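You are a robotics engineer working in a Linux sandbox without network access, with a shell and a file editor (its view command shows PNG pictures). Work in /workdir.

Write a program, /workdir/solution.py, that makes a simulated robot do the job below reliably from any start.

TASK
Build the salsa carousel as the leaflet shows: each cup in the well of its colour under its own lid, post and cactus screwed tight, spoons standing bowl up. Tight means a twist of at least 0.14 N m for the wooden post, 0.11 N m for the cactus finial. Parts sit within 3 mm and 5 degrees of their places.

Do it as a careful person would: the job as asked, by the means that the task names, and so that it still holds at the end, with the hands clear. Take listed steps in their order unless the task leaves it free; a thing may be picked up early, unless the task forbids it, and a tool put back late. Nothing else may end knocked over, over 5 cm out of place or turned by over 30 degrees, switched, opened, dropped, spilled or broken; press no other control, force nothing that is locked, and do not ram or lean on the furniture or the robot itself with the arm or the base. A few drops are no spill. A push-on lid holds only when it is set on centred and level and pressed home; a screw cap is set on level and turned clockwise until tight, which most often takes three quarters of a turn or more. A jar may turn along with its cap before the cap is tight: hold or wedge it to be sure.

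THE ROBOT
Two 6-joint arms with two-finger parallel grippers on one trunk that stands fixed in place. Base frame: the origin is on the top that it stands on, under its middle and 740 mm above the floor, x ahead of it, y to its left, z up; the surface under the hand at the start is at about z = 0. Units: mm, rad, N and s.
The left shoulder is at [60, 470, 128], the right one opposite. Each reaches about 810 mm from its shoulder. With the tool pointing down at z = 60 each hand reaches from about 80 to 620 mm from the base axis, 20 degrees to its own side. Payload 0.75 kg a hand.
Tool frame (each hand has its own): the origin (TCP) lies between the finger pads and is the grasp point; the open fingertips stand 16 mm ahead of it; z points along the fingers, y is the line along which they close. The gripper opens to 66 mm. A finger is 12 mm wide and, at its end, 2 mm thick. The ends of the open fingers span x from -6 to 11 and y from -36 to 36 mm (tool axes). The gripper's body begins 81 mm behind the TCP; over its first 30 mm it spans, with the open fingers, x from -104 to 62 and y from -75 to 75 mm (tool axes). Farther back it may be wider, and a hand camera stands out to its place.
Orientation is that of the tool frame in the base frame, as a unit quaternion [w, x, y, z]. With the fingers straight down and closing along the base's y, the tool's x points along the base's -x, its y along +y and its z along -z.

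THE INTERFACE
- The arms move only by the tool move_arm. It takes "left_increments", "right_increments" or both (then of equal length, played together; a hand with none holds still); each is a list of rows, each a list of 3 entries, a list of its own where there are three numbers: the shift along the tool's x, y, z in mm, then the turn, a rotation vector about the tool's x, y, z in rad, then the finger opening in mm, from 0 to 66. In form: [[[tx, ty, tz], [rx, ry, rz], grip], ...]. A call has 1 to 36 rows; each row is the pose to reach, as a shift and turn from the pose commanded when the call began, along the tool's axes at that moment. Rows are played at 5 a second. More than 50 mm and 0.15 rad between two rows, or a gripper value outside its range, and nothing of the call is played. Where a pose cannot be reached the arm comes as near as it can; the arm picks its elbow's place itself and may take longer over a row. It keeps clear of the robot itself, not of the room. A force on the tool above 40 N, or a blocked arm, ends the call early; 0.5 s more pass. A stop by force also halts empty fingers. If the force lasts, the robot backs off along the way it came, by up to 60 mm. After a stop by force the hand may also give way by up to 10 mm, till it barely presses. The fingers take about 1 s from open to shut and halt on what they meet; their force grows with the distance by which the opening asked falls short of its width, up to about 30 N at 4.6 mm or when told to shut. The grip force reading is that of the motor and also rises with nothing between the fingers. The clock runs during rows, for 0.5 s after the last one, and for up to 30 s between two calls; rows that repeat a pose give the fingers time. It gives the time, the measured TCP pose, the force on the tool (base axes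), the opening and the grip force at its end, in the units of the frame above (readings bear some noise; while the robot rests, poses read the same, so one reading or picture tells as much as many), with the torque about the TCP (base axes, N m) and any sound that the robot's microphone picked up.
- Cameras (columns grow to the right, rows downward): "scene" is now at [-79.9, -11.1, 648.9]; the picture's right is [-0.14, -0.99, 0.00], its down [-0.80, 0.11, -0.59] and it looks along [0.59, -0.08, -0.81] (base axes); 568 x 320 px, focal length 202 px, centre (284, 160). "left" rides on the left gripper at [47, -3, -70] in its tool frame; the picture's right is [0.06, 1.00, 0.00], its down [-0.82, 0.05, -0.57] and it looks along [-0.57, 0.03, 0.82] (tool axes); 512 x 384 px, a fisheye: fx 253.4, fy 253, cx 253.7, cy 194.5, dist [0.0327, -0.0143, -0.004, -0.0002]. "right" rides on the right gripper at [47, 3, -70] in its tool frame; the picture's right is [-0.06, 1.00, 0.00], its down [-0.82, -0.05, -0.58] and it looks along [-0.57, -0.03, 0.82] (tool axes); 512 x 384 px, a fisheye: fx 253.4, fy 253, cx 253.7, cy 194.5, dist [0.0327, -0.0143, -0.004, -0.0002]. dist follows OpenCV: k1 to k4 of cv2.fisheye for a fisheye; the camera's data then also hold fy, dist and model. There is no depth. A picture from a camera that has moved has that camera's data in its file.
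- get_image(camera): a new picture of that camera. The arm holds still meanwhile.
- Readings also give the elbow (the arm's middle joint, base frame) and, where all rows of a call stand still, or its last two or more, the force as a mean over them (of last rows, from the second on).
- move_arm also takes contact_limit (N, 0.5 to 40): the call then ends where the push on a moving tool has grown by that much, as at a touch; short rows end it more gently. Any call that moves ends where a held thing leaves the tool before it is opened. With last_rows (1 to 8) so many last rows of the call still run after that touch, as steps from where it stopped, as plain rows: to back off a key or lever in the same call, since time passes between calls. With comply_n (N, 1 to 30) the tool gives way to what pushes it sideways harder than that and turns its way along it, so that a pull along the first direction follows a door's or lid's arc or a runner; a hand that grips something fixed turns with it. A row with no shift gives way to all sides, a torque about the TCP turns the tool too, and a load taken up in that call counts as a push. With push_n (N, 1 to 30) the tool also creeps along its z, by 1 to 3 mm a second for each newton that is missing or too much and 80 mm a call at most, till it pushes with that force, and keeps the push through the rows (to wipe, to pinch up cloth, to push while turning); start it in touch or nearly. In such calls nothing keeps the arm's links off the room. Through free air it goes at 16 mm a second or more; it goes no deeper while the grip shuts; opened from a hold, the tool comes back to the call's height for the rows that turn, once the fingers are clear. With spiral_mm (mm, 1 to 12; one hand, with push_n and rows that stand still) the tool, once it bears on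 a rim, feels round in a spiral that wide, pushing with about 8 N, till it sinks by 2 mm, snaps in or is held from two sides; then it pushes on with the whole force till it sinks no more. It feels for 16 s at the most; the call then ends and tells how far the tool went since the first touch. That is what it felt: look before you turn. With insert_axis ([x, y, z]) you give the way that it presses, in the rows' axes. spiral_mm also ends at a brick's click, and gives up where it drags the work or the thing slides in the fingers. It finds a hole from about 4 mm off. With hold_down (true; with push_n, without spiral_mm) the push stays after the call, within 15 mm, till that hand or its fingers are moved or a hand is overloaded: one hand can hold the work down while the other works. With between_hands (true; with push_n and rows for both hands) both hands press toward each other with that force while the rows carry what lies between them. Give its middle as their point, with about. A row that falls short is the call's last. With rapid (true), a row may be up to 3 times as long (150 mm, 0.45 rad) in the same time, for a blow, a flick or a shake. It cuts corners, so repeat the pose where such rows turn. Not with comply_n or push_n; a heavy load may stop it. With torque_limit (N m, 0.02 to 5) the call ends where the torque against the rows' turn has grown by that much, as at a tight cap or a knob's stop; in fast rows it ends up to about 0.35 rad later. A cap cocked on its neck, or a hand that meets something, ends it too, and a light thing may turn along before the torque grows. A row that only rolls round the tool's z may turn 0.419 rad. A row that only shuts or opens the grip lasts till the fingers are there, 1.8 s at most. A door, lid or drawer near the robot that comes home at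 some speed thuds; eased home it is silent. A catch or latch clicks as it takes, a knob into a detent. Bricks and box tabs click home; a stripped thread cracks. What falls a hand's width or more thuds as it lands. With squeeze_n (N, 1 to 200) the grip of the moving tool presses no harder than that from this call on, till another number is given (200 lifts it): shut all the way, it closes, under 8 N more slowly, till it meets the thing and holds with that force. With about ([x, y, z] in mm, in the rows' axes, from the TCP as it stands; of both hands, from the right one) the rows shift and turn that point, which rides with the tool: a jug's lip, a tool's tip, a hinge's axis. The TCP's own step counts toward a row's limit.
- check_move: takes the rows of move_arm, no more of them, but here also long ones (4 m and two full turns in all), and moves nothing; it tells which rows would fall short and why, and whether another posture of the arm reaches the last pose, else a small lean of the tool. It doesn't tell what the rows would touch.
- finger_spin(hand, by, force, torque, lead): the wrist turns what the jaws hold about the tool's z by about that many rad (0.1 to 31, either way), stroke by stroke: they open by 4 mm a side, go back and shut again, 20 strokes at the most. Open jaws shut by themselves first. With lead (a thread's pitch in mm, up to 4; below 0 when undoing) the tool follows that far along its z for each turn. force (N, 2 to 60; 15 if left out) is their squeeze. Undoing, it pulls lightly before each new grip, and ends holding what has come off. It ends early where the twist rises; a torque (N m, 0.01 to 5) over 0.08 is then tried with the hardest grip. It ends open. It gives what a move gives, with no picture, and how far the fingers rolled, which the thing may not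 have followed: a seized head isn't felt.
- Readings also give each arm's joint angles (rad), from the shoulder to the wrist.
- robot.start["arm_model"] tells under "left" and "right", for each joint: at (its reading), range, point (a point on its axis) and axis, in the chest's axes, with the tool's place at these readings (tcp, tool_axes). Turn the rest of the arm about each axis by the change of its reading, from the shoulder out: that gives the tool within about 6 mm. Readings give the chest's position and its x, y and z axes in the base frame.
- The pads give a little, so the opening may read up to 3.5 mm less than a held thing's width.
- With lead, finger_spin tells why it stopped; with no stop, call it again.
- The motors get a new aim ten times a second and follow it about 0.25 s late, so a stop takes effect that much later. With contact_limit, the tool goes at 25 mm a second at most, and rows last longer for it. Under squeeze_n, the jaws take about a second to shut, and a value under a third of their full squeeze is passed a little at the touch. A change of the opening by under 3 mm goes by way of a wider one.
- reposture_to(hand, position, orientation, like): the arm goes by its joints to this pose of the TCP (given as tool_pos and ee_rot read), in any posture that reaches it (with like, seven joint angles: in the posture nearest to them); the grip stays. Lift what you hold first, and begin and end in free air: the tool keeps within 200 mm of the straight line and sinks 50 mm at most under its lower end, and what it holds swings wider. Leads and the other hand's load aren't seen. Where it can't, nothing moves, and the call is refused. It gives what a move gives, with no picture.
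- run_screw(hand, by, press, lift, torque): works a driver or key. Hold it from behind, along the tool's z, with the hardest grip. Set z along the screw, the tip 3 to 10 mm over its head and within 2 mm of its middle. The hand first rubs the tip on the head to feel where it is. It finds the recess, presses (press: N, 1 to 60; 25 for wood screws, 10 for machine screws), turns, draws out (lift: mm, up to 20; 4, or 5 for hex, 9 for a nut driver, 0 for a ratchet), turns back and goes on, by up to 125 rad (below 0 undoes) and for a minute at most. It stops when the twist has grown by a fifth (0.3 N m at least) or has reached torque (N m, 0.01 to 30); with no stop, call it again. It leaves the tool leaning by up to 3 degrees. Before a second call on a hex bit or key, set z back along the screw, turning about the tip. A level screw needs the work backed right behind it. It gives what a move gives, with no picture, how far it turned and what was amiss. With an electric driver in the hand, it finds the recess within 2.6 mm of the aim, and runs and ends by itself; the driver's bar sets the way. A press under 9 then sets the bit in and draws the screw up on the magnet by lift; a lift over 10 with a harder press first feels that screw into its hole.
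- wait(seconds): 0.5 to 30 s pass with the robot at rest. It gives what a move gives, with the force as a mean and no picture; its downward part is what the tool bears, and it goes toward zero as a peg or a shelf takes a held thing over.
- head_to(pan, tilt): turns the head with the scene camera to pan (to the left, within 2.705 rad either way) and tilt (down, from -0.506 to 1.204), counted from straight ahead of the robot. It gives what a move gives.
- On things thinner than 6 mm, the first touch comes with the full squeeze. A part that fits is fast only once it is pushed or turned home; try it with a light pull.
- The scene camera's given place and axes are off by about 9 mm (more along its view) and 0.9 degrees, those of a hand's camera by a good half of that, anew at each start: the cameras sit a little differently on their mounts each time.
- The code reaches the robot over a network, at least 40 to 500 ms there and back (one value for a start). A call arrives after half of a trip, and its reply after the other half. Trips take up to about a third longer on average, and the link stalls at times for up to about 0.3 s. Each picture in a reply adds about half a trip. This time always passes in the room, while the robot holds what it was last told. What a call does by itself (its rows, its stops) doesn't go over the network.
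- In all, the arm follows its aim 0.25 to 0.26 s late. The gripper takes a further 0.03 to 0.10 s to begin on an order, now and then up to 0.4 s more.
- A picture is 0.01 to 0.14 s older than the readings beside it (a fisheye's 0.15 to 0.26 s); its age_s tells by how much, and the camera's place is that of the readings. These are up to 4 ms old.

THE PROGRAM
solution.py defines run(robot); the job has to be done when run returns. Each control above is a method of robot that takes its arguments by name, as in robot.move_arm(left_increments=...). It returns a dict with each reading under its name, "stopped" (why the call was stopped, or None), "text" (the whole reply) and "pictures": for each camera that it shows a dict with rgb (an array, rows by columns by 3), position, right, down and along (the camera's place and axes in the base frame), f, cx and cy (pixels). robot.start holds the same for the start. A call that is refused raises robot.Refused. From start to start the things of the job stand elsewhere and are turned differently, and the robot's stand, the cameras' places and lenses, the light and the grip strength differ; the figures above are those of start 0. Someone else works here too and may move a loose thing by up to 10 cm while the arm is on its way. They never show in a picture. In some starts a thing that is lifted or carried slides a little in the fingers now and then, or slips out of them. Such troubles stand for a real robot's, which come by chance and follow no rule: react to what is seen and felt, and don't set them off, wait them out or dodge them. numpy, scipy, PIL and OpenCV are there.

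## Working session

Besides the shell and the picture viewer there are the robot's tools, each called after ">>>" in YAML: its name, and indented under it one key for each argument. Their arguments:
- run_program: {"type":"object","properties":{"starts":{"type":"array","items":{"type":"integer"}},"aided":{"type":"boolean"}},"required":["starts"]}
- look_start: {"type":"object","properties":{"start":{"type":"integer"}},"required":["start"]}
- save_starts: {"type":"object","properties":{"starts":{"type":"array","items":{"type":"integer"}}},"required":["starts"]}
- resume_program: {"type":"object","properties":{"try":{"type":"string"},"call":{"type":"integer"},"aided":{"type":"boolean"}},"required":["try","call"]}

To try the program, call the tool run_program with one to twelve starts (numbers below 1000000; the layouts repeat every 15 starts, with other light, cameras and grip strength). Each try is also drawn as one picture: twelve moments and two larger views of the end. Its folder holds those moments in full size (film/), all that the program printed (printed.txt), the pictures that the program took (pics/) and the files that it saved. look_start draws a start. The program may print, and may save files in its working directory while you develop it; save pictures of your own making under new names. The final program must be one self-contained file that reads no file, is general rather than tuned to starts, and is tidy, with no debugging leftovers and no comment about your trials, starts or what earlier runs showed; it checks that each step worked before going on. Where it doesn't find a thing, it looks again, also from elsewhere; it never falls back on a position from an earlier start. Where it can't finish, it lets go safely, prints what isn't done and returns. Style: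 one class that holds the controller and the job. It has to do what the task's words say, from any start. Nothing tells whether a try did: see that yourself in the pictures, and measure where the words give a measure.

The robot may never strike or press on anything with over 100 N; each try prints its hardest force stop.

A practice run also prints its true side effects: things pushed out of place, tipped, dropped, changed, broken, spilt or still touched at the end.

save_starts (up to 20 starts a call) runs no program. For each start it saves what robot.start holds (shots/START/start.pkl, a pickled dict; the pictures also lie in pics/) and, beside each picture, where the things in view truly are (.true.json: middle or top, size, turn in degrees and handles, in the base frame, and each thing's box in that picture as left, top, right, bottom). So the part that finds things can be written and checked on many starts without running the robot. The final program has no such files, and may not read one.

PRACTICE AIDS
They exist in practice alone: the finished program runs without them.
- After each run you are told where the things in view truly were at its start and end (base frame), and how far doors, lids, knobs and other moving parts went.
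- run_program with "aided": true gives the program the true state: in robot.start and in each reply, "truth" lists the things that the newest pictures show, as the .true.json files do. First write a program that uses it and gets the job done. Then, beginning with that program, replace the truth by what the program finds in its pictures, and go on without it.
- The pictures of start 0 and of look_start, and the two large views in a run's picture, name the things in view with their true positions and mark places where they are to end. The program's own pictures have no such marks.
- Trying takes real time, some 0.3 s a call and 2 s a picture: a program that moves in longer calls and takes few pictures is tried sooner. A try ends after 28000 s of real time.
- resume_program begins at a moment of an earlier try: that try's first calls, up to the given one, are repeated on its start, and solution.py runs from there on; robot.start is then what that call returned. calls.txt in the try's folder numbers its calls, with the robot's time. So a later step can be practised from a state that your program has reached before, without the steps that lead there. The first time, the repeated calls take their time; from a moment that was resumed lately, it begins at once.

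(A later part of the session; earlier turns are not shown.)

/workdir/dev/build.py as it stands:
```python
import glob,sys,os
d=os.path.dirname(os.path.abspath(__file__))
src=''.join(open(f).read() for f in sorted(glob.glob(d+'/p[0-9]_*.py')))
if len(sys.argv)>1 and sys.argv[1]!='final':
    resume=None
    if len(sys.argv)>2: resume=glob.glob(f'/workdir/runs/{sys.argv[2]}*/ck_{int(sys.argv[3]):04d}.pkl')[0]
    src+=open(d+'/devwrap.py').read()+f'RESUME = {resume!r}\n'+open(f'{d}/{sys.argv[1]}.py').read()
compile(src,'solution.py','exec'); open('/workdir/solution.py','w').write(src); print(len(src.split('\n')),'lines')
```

```bash
cd /workdir/dev; cat p6_move.py; cat mock.py
```

```text
    # ----- Moving

    def play(self, arm, path, opening=None, rests=1, free=True, **options):
        """Leads the arm through these joint readings, commanding ahead by what friction holds back.

        After a free move, what the arm falls short by counts as its sag. Otherwise it stays as a push.
        """
        arm.opening = arm.opening if opening is None else min(opening, MAX_OPENING)
        commands = [arm.command]
        for joints in path:
            change = (joints - arm.expected) * (abs(joints - arm.expected) > 0.0004)
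            sense = np.where(change, np.sign(change), arm.sense)
            start, end = commands[-1], commands[-1] + change + (sense - arm.sense) * friction_lag(joints)
            count = int(strides(forward(arm.chain, start)[0], forward(arm.chain, end)[0]) / 1.12) + 1
            commands += list(np.linspace(start, end, count + 1)[1:])
            arm.expected, arm.sense = arm.expected + change, sense
        commands = commands[1:] + commands[-1:] * rests
        while commands:
            origin, rows = inverse(forward(arm.chain, arm.command)[0]), []
            while commands and len(rows) < 36 and (not rows or np.linalg.norm(rows[-1][1]) < 2.8):
                arm.command = commands.pop(0)
                step = origin @ forward(arm.chain, arm.command)[0]
                rows.append([step[:3, 3].tolist(), turn_vector(step[:3, :3]).tolist(), float(arm.opening)])
            reply = self.read(self.robot.move_arm(**{f"{arm.name}_increments": rows}, **options))
            behind = strides(*[forward(arm.chain, joints)[0] for joints in (arm.command, arm.joints)])
            if reply["stopped"] or "out of reach" in reply["text"] or behind > 1.3:
                arm.command, arm.expected, arm.sense = arm.joints, arm.joints, np.zeros(6)
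                if options or not path:
                    return reply
                raise RuntimeError(f"the {arm.name} arm was stopped: {reply['stopped'] or 'it fell short'}")
        if free:
            arm.expected = arm.joints
        return reply

    def joint_path(self, arm, corners):
        path = []
        for start, end in zip(corners, corners[1:]):
            tools = [forward(arm.chain, joints)[0] for joints in np.linspace(start, end, 7)]
            length = 6 * max(strides(a, b) for a, b in zip(tools, tools[1:]))
            path += [start + part * (end - start) for part in eased(length)] if length > 1e-6 else []
        return path

    def joints_for(self, arm, tool):
        joints = solve_joints(arm.chain, tool, arm.error)
        if joints is None:
            raise RuntimeError(f"a pose is beyond the {arm.name} arm")
        return joints

    def aimed(self, arm):
        """Where the tool would be if it bore on nothing."""
        return forward(arm.chain, arm.expected, arm.error)[0]

    def slide(self, arm, *targets, step=12.0, **options):
        """Moves the tool along straight lines, by step mm a row."""
        corners = [self.aimed(arm), *targets]
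        return self.play(arm, [self.joints_for(arm, twisted(start, part * twist_between(start, end)))
                               for start, end in zip(corners, targets)
                               for part in eased(max(strides(start, end, np.repeat([step, 0.1], 3)), 0.01))], **options)

    def orbit(self, arm, centre, degrees, step, **options):
        """Swings the tool round an upright axis, by step degrees a row, as far as it reaches."""
        postures = [solve_joints(arm.chain, spin(part * degrees, centre) @ self.aimed(arm), arm.error, 1)
                    for part in eased(abs(degrees) / step)]
        return self.play(arm, list(takewhile(lambda joints: joints is not None, postures)), **options)

    def home_in(self, arm, target, tolerance, depth_tolerance):
        """Comes slowly down to the target. Friction holds the joints alike each time, so a second go corrects the first."""
        for run_up in (7, 10, 13, 13):
            miss = twist_between(arm.relative, target)
            if np.linalg.norm(np.r_[miss[:2], 40 * miss[3:]]) < tolerance and abs(miss[2]) < depth_tolerance:
                return
            self.slide(arm, *([pose(run_up * UP) @ target] if miss[2] > -5 else []), target, step=3.5)

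    def relax(self, arm):
        """Takes back any push on what the hand bears on, so that it stays put when it lets go."""
        sense, arm.sense = arm.sense, np.sign(arm.joints - arm.expected)
        self.play(arm, [(arm.expected + arm.joints) / 2, arm.joints])
        arm.sense = sense

    # ----- Finding room

    def fixtures(self):
        return self.stands() + [(SHOULDER_ROOM, pose(arm.chain.points[0] * [1, 1, 0])) for arm in self.arms]

    def obstacles(self, arm, but=()):
        return [*self.scene(but), *self.fixtures(), *[limb for other in self.arms if other is not arm
                                                      for limb in self.limbs(other)]]

    def clearance(self, arm, joints, balls, solids):
        tool, points, _ = forward(arm.chain, joints, arm.error)
        forearm = points[2] + np.linspace(0.4, 1, 5)[:, None] * (points[4] - points[2])
        return (distances(solids, np.vstack([apply(tool, balls[:, :3]), forearm])) - np.r_[balls[:, 3], [35] * 5]).min()

    def retreats(self, arm, joints):
        """Postures higher up and drawn in toward the shoulder, each with the length of the way there."""
        tool, points, _ = forward(arm.chain, joints, arm.error)
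        inward = unit((points[0] - points[4]) * [1, 1, 0])
        yield 0, joints
        for height in (20, 45, 75, 115, 165, 230):
            postures = [(height + pull, solve_joints(arm.chain, pose(height * UP + pull * inward) @ tool, arm.error, 0))
                        for pull in (0, 20, 45, 80, 120) if pull < 2 * height]
            yield from [each for each in postures if each[1] is not None][::3]
            backward = solve_joints(arm.chain, tool @ pose(-height * UP), arm.error, 0)
            if backward is not None and tool[2, 2] > -0.97:
                yield height + 15, backward

    def travel(self, arm, joints, opening=None):
        """Takes the arm, and what it holds, to a posture by the lowest way that is clear.

        Long ways pass above the height of loose things, which may have been moved.
        """
        balls = hand_balls(max(arm.width, opening or 0))
        if arm.held:
            balls = np.vstack([balls, np.pad(apply(arm.held.relative, arm.held.body.points), ((0, 0), (0, 1)))])
        far = np.linalg.norm((forward(arm.chain, joints, arm.error)[0] - arm.relative)[:2, 3]) > 70
        around, aloft = (make_solids([*self.obstacles(arm, [arm.held]), (TABLE, pose(floor * UP))])
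                         for floor in (0, far * (26 if arm.held else 66)))

        def room(start, end, solids, enough):
            least = np.inf
            for posture in [start, *self.joint_path(arm, [start, (start + end) / 2, end]), end]:
                least = min(least, self.clearance(arm, posture, balls, solids))
                if least < enough:
                    break
            return least

        ends = []
        for end in (arm.joints, joints):
            tightest = min(self.clearance(arm, end, balls, around) - 1.5, 6)
            ends.append([each for each in self.retreats(arm, end) if room(end, each[1], around, tightest) >= tightest])
        best = 1, None
        for (_, first), (_, second) in sorted(product(*ends), key=lambda pair: pair[0][0] + pair[1][0]):
            least = room(first, second, aloft, best[0] + 1)
            if least >= best[0] + 1:
                best = least, [first, second]
            if least >= TRAVEL_ROOM:
                break
        if best[1] is None:
            raise RuntimeError(f"the {arm.name} arm finds no clear way")
        self.play(arm, self.joint_path(arm, [arm.expected, *best[1], joints]), opening, rests=2)

    def parking(self, arm):
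        return self.joints_for(arm, pose((330, arm.chain.points[0][1], 250), DOWN))

    def park(self, but=None):
        for arm in self.arms:
            if arm is not but and abs(self.parking(arm) - arm.joints).max() > 0.15:
                self.travel(arm, self.parking(arm))

    def touching(self, thing, where):
        points = apply(where, thing.body.points)
        return [other for other in self.things.values() if other.found and other is not thing
                and distances(make_solids([(other.body, self.place(other))]), points).min() < 2]

    def surroundings(self, near, without=()):
        """The solids that the fingers may come right up to, and those that the hand should keep away from."""
        return (make_solids([(TABLE, np.eye(4)), *[(thing.body, self.place(thing)) for thing in near]]),
                make_solids([*self.scene([*near, *without]), *self.fixtures()]))

    def posture_cost(self, arm, tools, opening, close, apart, slack=0):
        """How awkward the worst of these tool poses is; infinite unless all of them are in reach and clear."""
        postures, balls = [], hand_balls(opening)
        if (apply(tools[0], balls[:, :3])[:, 2] - balls[:, 3]).min() + slack < 0:
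            return np.inf
        for tool in tools:
            postures.append(solve_joints(arm.chain, tool, arm.error, slack))
            if postures[-1] is None or abs(postures[-1] - postures[-2:][0]).max() > 0.9:
                return np.inf
        cost = 0.0
        for joints in postures:
            room = self.clearance(arm, joints, balls, apart) + slack
            if room < 2.5 or self.clearance(arm, joints, balls, close) + slack < 0.3:
                return np.inf
            strain = max(0.65 - joints[2], joints[2] - 2.35, 0)
            cost = max(cost, 12 / room + 8 * strain + 0.3 * abs(joints[5]) + 0.5 * abs(joints[3]))
        return cost

    def hover(self, point, distance, aslant=False):
        """Aims a hand at a point from about this far, or further. Gives the arm, or None."""
        best, solids = (np.inf, None, None), self.surroundings([])
        for arm, tilt, further in product(self.arms, (0, 20, -20, 40, -40, 55)[aslant:], (0, 50, 110)):
            cost = np.linalg.norm(arm.chain.points[0] - point) / 200 + abs(tilt) / 20 + further / 50
            for azimuth in ROUND[::2] if cost < best[0] else ():
                tool = pose(point) @ grasp_pose(grip(0, 0, (), pad=(distance + further) * UP), azimuth, tilt)
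                total = cost + self.posture_cost(arm, [tool], MAX_OPENING, *solids) + self.dice.uniform(0, 3 * aslant)
                if total < best[0] and tool[2, 3] > 100:
                    best = total, arm, tool
        _, arm, tool = best
        if arm:
            self.park(but=arm)
            self.travel(arm, self.joints_for(arm, tool), MAX_OPENING)
        return arm
"""Dry run of the planning on the surveyed layouts, with a flawless robot."""
from lib import *
import traceback,io,contextlib
LAY=pickle.load(open('/workdir/dev/layouts.pkl','rb')); ST=pickle.load(open('/workdir/shots/1/start.pkl','rb'))
class Mock(CarouselBuilder):
    def __init__(s,lay):
        super().__init__(SimpleNamespace(start=ST,Refused=KeyError)); s.notes=[]; s.rows=0
        for n,t in s.things.items():
            if t in s.spoons: s.put(t,s.things['rack'],RACK_HOLES[s.spoons.index(t)],np.zeros(6))
            else: s.put(t,None,lay[n],np.zeros(6))
            t.confirmed=True
        for a in s.arms: a.joints=a.expected=a.command=s.parking(a); a.relative=forward(a.chain,a.joints)[0]
    def play(s,arm,path,opening=None,rests=1,free=True,**o):
        if opening is not None: arm.opening=min(opening,66); arm.width=arm.opening or arm.family.width
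        s.rows+=len(path)+rests+2.5
        if len(path):
            assert abs(np.diff([arm.joints,*path],axis=0)).max()<.6,'jump'
            arm.joints=arm.expected=path[-1]; arm.relative=forward(arm.chain,arm.joints)[0]
        return {'stopped':None}
    def look(s,arm,*w):
        for t in w: t.seen=t.confirmed=True
        return True
    def tie(s,*a): pass
    def attach(s,n,p): w=s.place(n); n.parent,n.relative=p,inverse(s.place(p))@w
    def relax(s,arm): pass
    def lower(s,arm,host,seat): s.slide(arm,s.over(arm,host,seat,0),step=3); return 0
    def pick(s,p): s.notes.append(f"{p.thing.name.replace(' ','')[:2]+p.thing.name[-3:]}:{p.arm.name[0]}{np.degrees(np.arccos(min(1,-p.grasp[2,2]))):.0f}/{p.cost:.1f}"); super().pick(p)
    def crank(s,d): s.notes.append(f'CRANK{d:.0f}'); super().crank(d)
    def set_aside(s,t,g=None): s.notes.append('ASIDE' if g else 'CLEAR'); return super().set_aside(t,g)
    def plan_sweep(s,t,f,m):
        p=super().plan_sweep(t,f,m); s.notes.append('('+(f"{t.name[:4]} {p.arm.name[0]}{np.degrees(np.arccos(min(1,-p.grasp[2,2]))):.0f}/{p.cost:.1f}" if p else 'none')+')'); return p
    def persist(s,step,*a):
        def logged(*a):
            try: return step(*a)
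            except RuntimeError as e: s.notes.append('!!'+'<'.join(f.name for f in traceback.extract_tb(e.__traceback__)[::-1][:4])); raise
        return super().persist(logged,*a)
    def tighten(s,t):
        p=s.plan_sweep(t,t.screw_grips,[spin(-d,s.place(t)[:3,3]) for d in range(30,181,30)])
        if p is None: raise RuntimeError('no screw grasp')
        s.reach_for(p); s.withdraw(p.arm); t.tight=True
def dry(k,lay,hook=None):
    b=Mock(lay); t0=time.time(); out=io.StringIO()
    try:
        with contextlib.redirect_stdout(out):
            while b.undone() or b.unchecked:
                if not b.persist(b.advance): raise RuntimeError
                if hook and hook(b): break
        r='OK'
    except RuntimeError as e: r='FAILED'
    except Exception: r=traceback.format_exc()
    print(k,r,round(time.time()-t0),'s cpu',round(b.rows/5),'s;',' '.join(b.notes),sorted(set(out.getvalue().split('\n')[:-1])),flush=True); return b
if __name__=='__main__':
    for k in map(int,sys.argv[1:]): dry(k,LAY[k])
```

```bash
cd /workdir/dev; cat devwrap.py; cat lib.py; (timeout 560 python3 mock.py 0 5 2 > /tmp/mockA.txt 2>&1 &) ; timeout 560 python3 mock.py 13 3 6 > /tmp/mockB.txt 2>&1; cut -c1-900 /tmp/mockA.txt /tmp/mockB.txt
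```

```text
# ======== DEV ONLY ========
import pickle, time, os, traceback, json
np.set_printoptions(precision=1, suppress=True, linewidth=200)
TRUE = {'turntable': 'wooden turntable', 'foot': 'carousel foot', 'ring': 'glide ring', 'collar': 'brass collar', 'post': 'wooden post', 'cactus': 'cactus finial'}
for c in WELL_COLOURS: TRUE[c + ' cup'] = c + ' salsa cup'; TRUE[c + ' lid'] = c + ' cup lid'
DEG = np.array([1, 1, 1, 57.3, 57.3, 57.3])
class Spy:
    def __init__(s, robot, n=0):
        s.robot, s.start, s.Refused, s.n, s.log, s.truth, s.f, s.reply = robot, robot.start, robot.Refused, n, [], {}, open('dev.txt', 'w', 1), None
    def say(s, *a): print(f'[{s.n}]', *a, file=s.f)
    def __getattr__(s, name):
        def call(**k):
            s.n += 1
            try: r = getattr(s.robot, name)(**k)
            except s.Refused as e: s.say('REFUSED', name, e); raise
            s.log.append((s.n, name, k, {a: ({c: {x: y for x, y in p.items() if x != 'rgb'} for c, p in b.items()} if a == 'pictures' else b) for a, b in r.items()}))
            if name != 'get_image': s.reply = r
            t = r.get('truth')
            if t is not None: s.truth = {x['name']: x for x in (t['things'] if isinstance(t, dict) else t)}
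            extra = [l for l in r['text'].split('\n') if not l.startswith(('t:', 'left_', 'right_', 'chest', 'head', 'left joints', 'right joints'))]
            if name != 'get_image' and (extra or r['stopped']): s.say('TEXT', name, r['stopped'], extra)
            return r
        return call
def overlay(b, view, z=1.5):
    im = cv2.resize(np.clip(view.rgb, 0, 255).astype(np.uint8), None, fx=z, fy=z, interpolation=cv2.INTER_CUBIC)
    bl = cv2.resize(view.blind.astype(np.uint8), im.shape[1::-1], interpolation=cv2.INTER_NEAREST) > 0; im[bl, 2] = im[bl, 2] // 2 + 60
    view.pose = b.place(view.camera)
    for t in b.things.values():
        if not t.found or (t.seen is None and view.dist is not None): continue
        w = b.place(t); e = body_edges(view, t.body, w, b.scene(but=[t])); col = {True: (0, 255, 0), False: (255, 0, 0), None: (255, 0, 255)}[t.seen]
        for u in project(view, apply(w, e.points)): cv2.circle(im, (int(((u[0] + .5) * z - .5) * 16), int(((u[1] + .5) * z - .5) * 16)), 10, col, -1, cv2.LINE_AA, 4)
    return im
class Dev(CarouselBuilder):
    def say(s, *a): s.robot.say(*a)
    def accept(s, node, camera, fit, floor):
        m = twist_between(s.place(node), fit.pose); r = super().accept(node, camera, fit, floor)
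        s.notes = getattr(s, 'notes', []) + [f'{node.name}:{fit.share:.2f}/{np.linalg.norm(m[:3]):.1f}/{np.linalg.norm(m[3:])*57:.1f}' + (f'!{r:.0f}' if r > 12 else '')]
        return r
    def look(s, arm, *wanted):
        s.notes = []; r = super().look(arm, *wanted)
        os.makedirs('ov', exist_ok=True); cv2.imwrite(f'ov/{s.robot.n:04d}.jpg', overlay(s, arm.view)[..., ::-1])
        s.robot.log.append((s.robot.n, 'look', arm.name, dict(tool=arm.relative, width=arm.width, camera=s.place(arm.camera), held=arm.held and arm.held.name, things={n: (s.place(t), t.seen) for n, t in s.things.items() if t.found})))
        tr = ''
        for t in wanted:
            x = s.robot.truth.get(TRUE.get(t.name))
            if x: tr += f" {t.name} err {apply(s.place(t), t.body.middle) - x['centre']} tilt {x['tilt']}/{np.degrees(np.arccos(min(1,s.place(t)[2,2]))):.1f}"
        tr += ' yaws ' + str([s.robot.truth.get(TRUE[n], {}).get('yaw') for n in ('foot', 'turntable', 'post', 'cactus')])
        s.say('look', arm.name, [t.name for t in wanted], r, ' '.join(s.notes), 'FAIL:' + ','.join(n for n, t in s.things.items() if t.seen is False), tr)
        return r
    def play(s, arm, path, opening=None, rests=1, free=True, **o):
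        q0, s0 = arm.joints, arm.sense; r = super().play(arm, path, opening, rests, free, **o)
        goal = path[-1] if len(path) else q0
        m = twist_between(forward(arm.chain, goal, arm.error)[0], arm.relative) * DEG
        s.robot.log.append((s.robot.n, 'play', arm.name, dict(q0=q0, s0=s0, goal=goal, q=arm.joints, cmd=arm.command, sense=arm.sense, free=free, held=arm.held and arm.held.name, n=len(path))))
        s.say('  play', arm.name[0], len(path), 'at', arm.relative[:3, 3], 'miss', m, 'w', arm.width, 'F', np.array(r[arm.name + '_force']), 'Tz', r[arm.name + '_wrist_torque'][2], '' if free else 'contact', 'j5', round(np.degrees(arm.joints[5]), 1), round(np.degrees(arm.command[5]), 1))
        return r
    def best_grasp(s, thing, *a):
        t = time.process_time(); p = super().best_grasp(thing, *a)
        s.say('PLAN', thing.name, p and (p.arm.name, round(float(p.cost), 1), round(np.degrees(np.arccos(min(1, -p.grasp[2, 2]))))), 'cpu', round(time.process_time() - t, 1)); return p
    def lower(s, arm, host, seat):
        r = super().lower(arm, host, seat); o = s.offset(arm.held, host, seat); s.say('LOWERED', arm.held.name, o[0], round(np.degrees(o[1]), 1)); return r
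    def sits(s, thing, seat):
        r = super().sits(thing, seat); o = s.offset(thing, s.things[thing.host], seat); abs(o[0]).max() < 20 and s.say('SITS', thing.name, r, o[0], round(np.degrees(o[1]), 1)); return r
    def search(s, view, thing, *a, **k):
        r = super().search(view, thing, *a, **k); s.say('search', view.camera.name, thing.name, r, s.place(thing)[:3, 3], round(s.place(thing)[2, 2], 1))
        return r
    def survey(s):
        super().survey(); os.makedirs('ov', exist_ok=True); cv2.imwrite(f'ov/{s.robot.n:04d}.jpg', overlay(s, s.photograph())[..., ::-1])
    def persist(s, step):
        def logged():
            if s.setbacks >= 5: raise KeyError('dev: enough setbacks')
            try: return step()
            except (RuntimeError, ValueError, cv2.error, s.robot.Refused) as e: s.say('SETBACK', repr(e), ' < '.join(f.name for f in traceback.extract_tb(e.__traceback__)[::-1][:6])); raise
        r = super().persist(logged); s.checkpoint('left ' + str(len(s.undone())))
        if STOP(s): raise KeyError('dev: stop')
        return r
    def prepare(s):
        if RESUME is None: super().prepare()
    def inspect(s): s.say('INSPECT'); return super().inspect()
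    def make_room(s, t): s.say('MAKE ROOM', t.name); return super().make_room(t)
    def lose(s, t): s.say('LOSE', t.name); return super().lose(t)
    def recover(s):
        try: return super().recover()
        except (RuntimeError, s.robot.Refused) as e: s.say('SETBACK in recover', e, ' < '.join(f.name for f in traceback.extract_tb(e.__traceback__)[::-1][:5])); raise
    def stroke(s, a, d, t): r = super().stroke(a, d, t); s.say('STROKE', round(d), r); return r
    def settle(s, t, seat): o = s.offset(t, s.things[t.host], seat); s.say('SETTLE', t.name, o[0], round(np.degrees(o[1]), 1)); return super().settle(t, seat)
    def crank(s, d): s.say('CRANK', round(d)); return super().crank(d)
    def set_aside(s, t, g=None): s.say('ASIDE', t.name); return super().set_aside(t, g)
    def checkpoint(s, label):
        d = {k: v for k, v in s.__dict__.items() if k != 'robot'}
        for a in s.arms: a.view = None
        pickle.dump(d, open(f'ck_{s.robot.n:04d}.pkl', 'wb')); s.say('CHECKPOINT', label, 't', s.robot.reply and s.robot.reply['t'], 'cpu', round(time.process_time()), 'wall', round(time.time() - T0))
T0 = time.time(); STOP = lambda b: False
def dev_start(robot, resume=None):
    if resume is None: return Dev(Spy(robot))
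    b = Dev.__new__(Dev); b.__dict__.update(pickle.load(open(resume, 'rb'))); b.robot = Spy(robot, int(resume[-8:-4]))
    fresh = {d['name']: d for d in inventory()}; b.__dict__.setdefault('unchecked', False)
    for n, t in b.things.items():
        if t.seat is not None: t.seat = min(fresh[n]['seats'], key=lambda x: abs(x - t.seat).sum())
        t.__dict__.update(fresh[n]); t.__dict__.setdefault('astray', False)
    return b
def run(robot):
    global RESUME
    if robot.start['t'] < 1: RESUME = None
    b = dev_start(robot, RESUME)
    try: b.build()
    except Exception: b.say(traceback.format_exc()); print(traceback.format_exc()[-200:])
    finally: pickle.dump(b.robot.log, open('log.pkl', 'wb'))
import os,pickle,glob,time,json,sys
os.environ.setdefault('OMP_NUM_THREADS','1'); os.environ.setdefault('OPENBLAS_NUM_THREADS','1')
_d=os.path.dirname(os.path.abspath(__file__))
def source(): return ''.join(open(f).read() for f in sorted(glob.glob(_d+'/p[0-9]_*.py')))
open('/tmp/_all.py','w').write(source())
exec(compile(source(),'/tmp/_all.py','exec'))
from sheet import sheet
np.set_printoptions(precision=2,suppress=True,linewidth=200)
def Rq(q): return Rotation.from_quat([q[1],q[2],q[3],q[0]]).as_matrix()
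def loadlog(run): return pickle.load(open(glob.glob(f'/workdir/runs/{run}'+('' if run.endswith('/') else '*/')+'log.pkl')[0],'rb'))
TRUE={'turntable':'wooden turntable','foot':'carousel foot','ring':'glide ring','collar':'brass collar'}
for c in WELL_COLOURS: TRUE[c+' cup']=c+' salsa cup'; TRUE[c+' lid']=c+' cup lid'
def overlay(b,view,z=1.5):
    im=cv2.resize(np.clip(view.rgb,0,255).astype(np.uint8),None,fx=z,fy=z,interpolation=cv2.INTER_CUBIC)
    bl=cv2.resize(view.blind.astype(np.uint8),im.shape[1::-1],interpolation=cv2.INTER_NEAREST)>0; im[bl]=im[bl]//2+np.array([0,0,60],np.uint8)
    view.pose=b.place(view.camera)
    for t in b.things.values():
        if not t.found: continue
        w=b.place(t); e=body_edges(view,t.body,w,b.scene(but=[t])); col={True:(0,255,0),False:(255,0,0),None:(255,0,255)}[getattr(t,'seen',None)]
        for u in project(view,apply(w,e.points)): cv2.circle(im,(int(((u[0]+.5)*z-.5)*16),int(((u[1]+.5)*z-.5)*16)),12,col,-1,cv2.LINE_AA,4)
    return im
def rundir(run): return glob.glob(f'/workdir/runs/{run}'+('' if run.endswith('/') else '*/'))[0]
def pictures(run):
    """(call, camera, picture, last readings) of a dev run."""
    L=loadlog(run); fs=[f for f in sorted(glob.glob(rundir(run)+'pics/*.png'),key=lambda f:int(os.path.basename(f).split('_')[0])) if not os.path.basename(f).startswith('000')]; out=[]; last=None
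    fs=fs[len(fs)-sum(e[1]=='get_image' for e in L):]
    for e in L:
        if e[1]=='get_image':
            c=e[2]['camera']; p=dict(e[3]['pictures'][c]); f=fs[len(out)]; assert c in f; p['file']=f; out.append((e[0],c,p,last))
        elif e[1] in('move_arm','head_to','wait','finger_spin'): last=e[3]
    return out
def loadrgb(p): p=dict(p); p['rgb']=cv2.imread(p['file'])[...,::-1].copy(); return p
0 OK 162 s cpu 602 s; riing:l0/1.2 tuble:l12/1.9 colar:l0/0.8 blcup:r12/1.7 yecup:l0/1.4 grcup:r0/1.6 recup:l0/1.1 bllid:r0/0.9 grlid:r12/2.3 yelid:r12/3.0 relid:r24/2.5 poost:l0/1.1 (post l0/2.3) ASIDE catus:l90/12.2 catus:l75/7.4 (cact l0/1.7) fioon:r36/4.7 seoon:r36/4.1 thoon:r36/5.9 CRANK143 (none) (turn l36/7.0) fooon:r36/4.5 []
5 OK 145 s cpu 596 s; riing:l0/1.0 tuble:l12/1.8 colar:l12/2.7 blcup:r0/1.0 yecup:r0/1.0 recup:r12/2.6 grcup:l12/2.0 yelid:r0/2.2 relid:r12/2.9 grlid:r24/3.3 bllid:l12/3.7 ASIDE poost:l90/8.2 poost:l60/6.0 (post l0/2.3) catus:l12/3.2 (cact l0/1.7) fioon:r36/5.1 seoon:r36/5.2 thoon:r36/5.4 CRANK168 (none) (turn r36/6.8) fooon:r36/4.9 []
13 OK 150 s cpu 631 s; CLEAR poost:l0/0.8 riing:l12/2.2 tuble:l12/2.0 colar:l0/0.9 blcup:r24/4.3 recup:l0/0.8 grcup:r12/3.1 yecup:r24/4.3 bllid:l0/0.8 grlid:r12/2.5 yelid:r24/3.3 relid:r36/4.3 poost:l0/0.8 (post l0/2.3) catus:l48/5.7 (cact l0/1.7) fioon:r36/4.7 seoon:r36/6.6 CRANK-128 (turn l12/4.0) thoon:r36/4.7 fooon:l36/4.7 []
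3 OK 117 s cpu 520 s; riing:l0/0.8 tuble:l12/1.9 colar:l12/1.8 recup:r0/1.5 yecup:r0/1.8 grcup:r0/2.7 blcup:r12/1.7 relid:r0/0.9 bllid:l0/1.5 yelid:r0/1.9 grlid:r24/4.0 poost:l0/0.8 (post l0/2.4) catus:l0/1.1 (cact l0/1.7) fioon:r36/4.9 seoon:r36/4.9 thoon:r36/6.5 fooon:l36/4.7 []
6 OK 126 s cpu 578 s; riing:l0/0.8 tuble:l0/0.8 colar:l12/2.1 recup:r12/2.3 grcup:r24/3.6 yecup:l12/1.9 blcup:r36/5.4 grlid:r24/3.4 yelid:r24/3.3 relid:l0/1.0 bllid:l36/3.3 poost:l0/1.4 (post l0/2.3) catus:l12/2.3 (cact l0/1.7) fioon:r48/5.8 seoon:r36/4.9 CRANK134 (none) (turn l24/5.8) thoon:r36/4.8 fooon:l48/6.9 []
```

```bash
cd /workdir/dev; cat s2.py; python3 build.py s2
```

```text
2015 lines
```

>>> run_program:
  starts: [45,58,36,37]
  aided: true

```text
start 45: the program ran to its end; ended at 1439 s after 505 calls; force stops 0; side effects: none; picture: runs/015_start45/film.png
truly, at the start (base frame, mm): carousel foot middle [268.0, 40.0, 39.0], turned 97.0 degrees; glide ring middle [393.0, 264.0, 4.0], turned -158.0 degrees; brass collar middle [331.0, 478.0, 4.0], turned -169.0 degrees; wooden turntable middle [172.0, 283.0, 17.0], turned 99.0 degrees; red salsa cup middle [95.0, -81.0, 23.0], turned 25.0 degrees; red cup lid middle [517.0, -318.0, 14.0], turned -129.0 degrees; yellow salsa cup middle [422.0, 46.0, 23.0], turned 105.0 degrees; yellow cup lid middle [131.0, -278.0, 14.0], turned -2.0 degrees; blue salsa cup middle [39.0, -251.0, 23.0], turned 28.0 degrees; blue cup lid middle [202.0, -159.0, 14.0], turned 60.0 degrees; green salsa cup middle [308.0, -225.0, 23.0], turned -127.0 degrees; green cup lid middle [246.0, -326.0, 14.0], turned -134.0 degrees; salsa spoon middle [441.0, -53.0, 66.0], turned -104.0 degrees; salsa spoon middle [429.0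, -101.0, 66.0], turned -104.0 degrees; salsa spoon middle [416.0, -150.0, 66.0], turned -104.0 degrees; salsa spoon middle [404.0, -198.0, 66.0], turned -104.0 degrees
truly, at the end (base frame, mm): brass collar middle [266.0, 51.0, 60.0], turned 147.0 degrees; wooden turntable middle [266.0, 51.0, 39.0], turned 109.0 degrees; red salsa cup middle [294.0, 112.0, 55.0], turned 31.0 degrees; red cup lid middle [295.0, 111.0, 86.0], turned -79.0 degrees; yellow salsa cup middle [205.0, 80.0, 55.0], turned 50.0 degrees; yellow cup lid middle [206.0, 80.0, 86.0], turned -101.0 degrees; blue salsa cup middle [238.0, -9.0, 55.0], turned 2.0 degrees; blue cup lid middle [238.0, -8.0, 86.0], turned 69.0 degrees; green salsa cup middle [326.0, 23.0, 55.0], turned 117.0 degrees; green cup lid middle [326.0, 23.0, 86.0], turned 140.0 degrees; salsa spoon middle [441.0, -53.0, 66.0], turned -104.0 degrees; salsa spoon middle [429.0, -101.0, 66.0], turned -104.0 degrees; salsa spoon middle [416.0, -150.0, 66.0], turned -104.0 degrees; salsa spoon middle [404.0, -198.0, 66.0], turned -104.0 degrees; wooden post middle [266.0, 51.0, 109.0], turned -127.0 degrees; cactus finial middle [378.0, 189.0, 10.0], turned 172.0 degrees
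Setback: the post sits askew on its thread.
Setback: the left arm was stopped: stopped in row 9 (left hand): the held thing left the tool; the commanded pose is now the measured one.
Setback: the post sits askew on its thread.
Setback: the left arm was stopped: stopped in row 9 (left hand): the held thing left the tool; the commanded pose is now the measured one.
Setback: the post does not show where it was.
Setback: the post sits askew on its thread.
Setback: the left arm was stopped: stopped in row 9 (left hand): the held thing left the tool; the commanded pose is now the measured one.
File "solution.py", line 1976, in logged
    if s.setbacks >= 5: raise KeyError('dev: enough setbacks')
                        ^^^^^^^^^^^^^^^^^^^^^^^^^^^^^^^^^^^^^^
KeyError: 'dev: enough setbacks'

start 58: the program ran to its end; ended at 1131 s after 416 calls; force stops 0; side effects: none; picture: runs/015_start58/film.png
truly, at the start (base frame, mm): carousel foot middle [147.0, 132.0, 39.0], turned 118.0 degrees; glide ring middle [560.0, 341.0, 4.0], turned -49.0 degrees; brass collar middle [397.0, 590.0, 4.0], turned 17.0 degrees; wooden turntable middle [270.0, 422.0, 17.0], turned -173.0 degrees; red salsa cup middle [310.0, 55.0, 23.0], turned -92.0 degrees; red cup lid middle [171.0, -309.0, 14.0], turned -88.0 degrees; yellow salsa cup middle [60.0, -318.0, 23.0], turned -146.0 degrees; yellow cup lid middle [355.0, -430.0, 14.0], turned 59.0 degrees; blue salsa cup middle [205.0, -467.0, 23.0], turned 169.0 degrees; blue cup lid middle [180.0, -42.0, 14.0], turned 60.0 degrees; green salsa cup middle [271.0, -292.0, 23.0], turned -83.0 degrees; green cup lid middle [493.0, -260.0, 14.0], turned 106.0 degrees; salsa spoon middle [384.0, -125.0, 66.0],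 turned -101.0 degrees; salsa spoon middle [375.0, -174.0, 66.0], turned -101.0 degrees; salsa spoon middle [365.0, -223.0, 66.0], turned -101.0 degrees; salsa spoon middle [356.0, -272.0, 66.0], turned -101.0 degrees
truly, at the end (base frame, mm): brass collar middle [145.0, 132.0, 60.0], turned -151.0 degrees; wooden turntable middle [145.0, 132.0, 39.0], turned 89.0 degrees; red salsa cup middle [194.0, 180.0, 55.0], turned -140.0 degrees; red cup lid middle [194.0, 181.0, 86.0], turned 39.0 degrees; yellow salsa cup middle [99.0, 182.0, 55.0], turned 37.0 degrees; yellow cup lid middle [100.0, 182.0, 86.0], turned -32.0 degrees; blue salsa cup middle [92.0, 111.0, 66.0], turned 32.0 degrees; blue cup lid middle [91.0, 140.0, 75.0], turned 6.0 degrees; green salsa cup middle [190.0, 110.0, 65.0], turned 2.0 degrees; green cup lid middle [183.0, 141.0, 78.0], turned 171.0 degrees; salsa spoon middle [384.0, -125.0, 66.0], turned -101.0 degrees; salsa spoon middle [375.0, -174.0, 66.0], turned -101.0 degrees; salsa spoon middle [365.0, -223.0, 66.0], turned -101.0 degrees; salsa spoon middle [356.0, -272.0, 66.0], turned -101.0 degrees; wooden post middle [145.0, 133.0, 112.0], turned 68.0 degrees; spoon block middle [370.0, -199.0, 16.0], turned -101.0 degrees
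Setback: the ring does not show where it was.
Setback: the post sits askew on its thread.
Setback: the left arm was stopped: stopped in row 12 (left hand): the held thing left the tool; the commanded pose is now the measured one.
Setback: no grasp takes the blue lid to its place.
Setback: no grasp takes the blue lid to its place.
Setback: no grasp takes the blue lid to its place.
File "solution.py", line 1976, in logged
    if s.setbacks >= 5: raise KeyError('dev: enough setbacks')
                        ^^^^^^^^^^^^^^^^^^^^^^^^^^^^^^^^^^^^^^
KeyError: 'dev: enough setbacks'

start 36: the program ran to its end; ended at 1648 s after 508 calls; force stops 0; side effects: none; picture: runs/015_start36/film.png
truly, at the start (base frame, mm): carousel foot middle [387.0, 79.0, 39.0], turned -76.0 degrees; glide ring middle [244.0, 109.0, 4.0], turned 115.0 degrees; brass collar middle [324.0, 536.0, 4.0], turned -66.0 degrees; wooden turntable middle [282.0, 326.0, 17.0], turned -60.0 degrees; red salsa cup middle [51.0, -203.0, 23.0], turned 18.0 degrees; red cup lid middle [139.0, 89.0, 14.0], turned 141.0 degrees; yellow salsa cup middle [246.0, -26.0, 23.0], turned -50.0 degrees; yellow cup lid middle [167.0, -317.0, 14.0], turned -103.0 degrees; blue salsa cup middle [521.0, -217.0, 23.0], turned -99.0 degrees; blue cup lid middle [239.0, -184.0, 14.0], turned 30.0 degrees; green salsa cup middle [322.0, -437.0, 23.0], turned -34.0 degrees; green cup lid middle [365.0, -79.0, 14.0], turned -167.0 degrees; salsa spoon middle [376.0, -179.0, 66.0], turned -100.0 degrees; salsa spoon middle [367.0, -229.0, 66.0], turned -100.0 degrees; salsa spoon middle [359.0, -278.0, 66.0], turned -100.0 degrees; salsa spoon middle [351.0, -327.0, 66.0], turned -100.0 degrees
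truly, at the end (base frame, mm): wooden turntable middle [376.0, 79.0, 39.0], turned -179.0 degrees; red salsa cup middle [327.0, 126.0, 55.0], turned 171.0 degrees; red cup lid middle [328.0, 126.0, 86.0], turned 157.0 degrees; yellow salsa cup middle [329.0, 30.0, 55.0], turned -123.0 degrees; yellow cup lid middle [329.0, 30.0, 86.0], turned 138.0 degrees; blue salsa cup middle [425.0, 33.0, 55.0], turned 170.0 degrees; blue cup lid middle [425.0, 34.0, 86.0], turned 18.0 degrees; green salsa cup middle [423.0, 127.0, 55.0], turned -166.0 degrees; green cup lid middle [423.0, 126.0, 86.0], turned -150.0 degrees; salsa spoon middle [376.0, -179.0, 66.0], turned -100.0 degrees; salsa spoon middle [367.0, -229.0, 66.0], turned -100.0 degrees; salsa spoon middle [359.0, -278.0, 66.0], turned -100.0 degrees; salsa spoon middle [351.0, -327.0, 66.0], turned -100.0 degrees; wooden post middle [377.0, 79.0, 112.0], turned 51.0 degrees; cactus finial middle [466.0, 266.0, 31.0], turned 52.0 degrees; peg block middle [440.0, 445.0, 14.0], turned -90.0 degrees
Setback: the blue cup does not show where it was.
Setback: the post has slipped out of the fingers.
Setback: the post sits askew on its thread.
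Setback: the left arm was stopped: stopped in row 4 (left hand): the held thing left the tool; the commanded pose is now the measured one.
Setback: the turntable is not where it was.
Setback: the foot cannot be found.
File "solution.py", line 1976, in logged
    if s.setbacks >= 5: raise KeyError('dev: enough setbacks')
                        ^^^^^^^^^^^^^^^^^^^^^^^^^^^^^^^^^^^^^^
KeyError: 'dev: enough setbacks'

start 37: the program ran to its end; ended at 2169 s after 737 calls; force stops 0; side effects: none; picture: runs/015_start37/film.png
truly, at the start (base frame, mm): carousel foot middle [295.0, 60.0, 39.0], turned -90.0 degrees; glide ring middle [264.0, 550.0, 4.0], turned -117.0 degrees; brass collar middle [515.0, 483.0, 4.0], turned -11.0 degrees; wooden turntable middle [252.0, 318.0, 17.0], turned 16.0 degrees; red salsa cup middle [122.0, 59.0, 23.0], turned 151.0 degrees; red cup lid middle [430.0, -10.0, 14.0], turned 134.0 degrees; yellow salsa cup middle [306.0, -414.0, 23.0], turned 84.0 degrees; yellow cup lid middle [64.0, -145.0, 14.0], turned 19.0 degrees; blue salsa cup middle [24.0, -281.0, 23.0], turned 94.0 degrees; blue cup lid middle [345.0, -69.0, 14.0], turned 94.0 degrees; green salsa cup middle [242.0, -327.0, 23.0], turned 71.0 degrees; green cup lid middle [237.0, -181.0, 14.0], turned 59.0 degrees; salsa spoon middle [362.0, -160.0, 66.0], turned -85.0 degrees; salsa spoon middle [367.0, -210.0, 66.0], turned -85.0 degrees; salsa spoon middle [371.0, -260.0, 66.0], turned -85.0 degrees; salsa spoon middle [376.0, -309.0, 66.0], turned -85.0 degrees
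truly, at the end (base frame, mm): brass collar middle [293.0, 60.0, 60.0], turned 89.0 degrees; wooden turntable middle [293.0, 60.0, 39.0], turned 162.0 degrees; red salsa cup middle [264.0, 121.0, 55.0], turned -4.0 degrees; red cup lid middle [265.0, 120.0, 86.0], turned -81.0 degrees; yellow salsa cup middle [232.0, 31.0, 55.0], turned 109.0 degrees; yellow cup lid middle [232.0, 31.0, 86.0], turned 59.0 degrees; blue salsa cup middle [322.0, 0.0, 55.0], turned 76.0 degrees; blue cup lid middle [321.0, 1.0, 86.0], turned 120.0 degrees; green salsa cup middle [354.0, 89.0, 55.0], turned -102.0 degrees; green cup lid middle [354.0, 88.0, 86.0], turned -141.0 degrees; salsa spoon middle [211.0, 87.0, 90.0], turned -107.0 degrees; salsa spoon middle [321.0, 142.0, 90.0], turned -17.0 degrees; salsa spoon middle [266.0, -22.0, 90.0], turned -20.0 degrees; salsa spoon middle [375.0, 32.0, 90.0], turned -108.0 degrees; wooden post middle [293.0, 60.0, 107.0], turned 62.0 degrees; cactus finial middle [293.0, 60.0, 171.0], turned -65.0 degrees
Setback: the green cup does not show where it was.
Setback: the cactus does not sit in its place.
The carousel is built.
```

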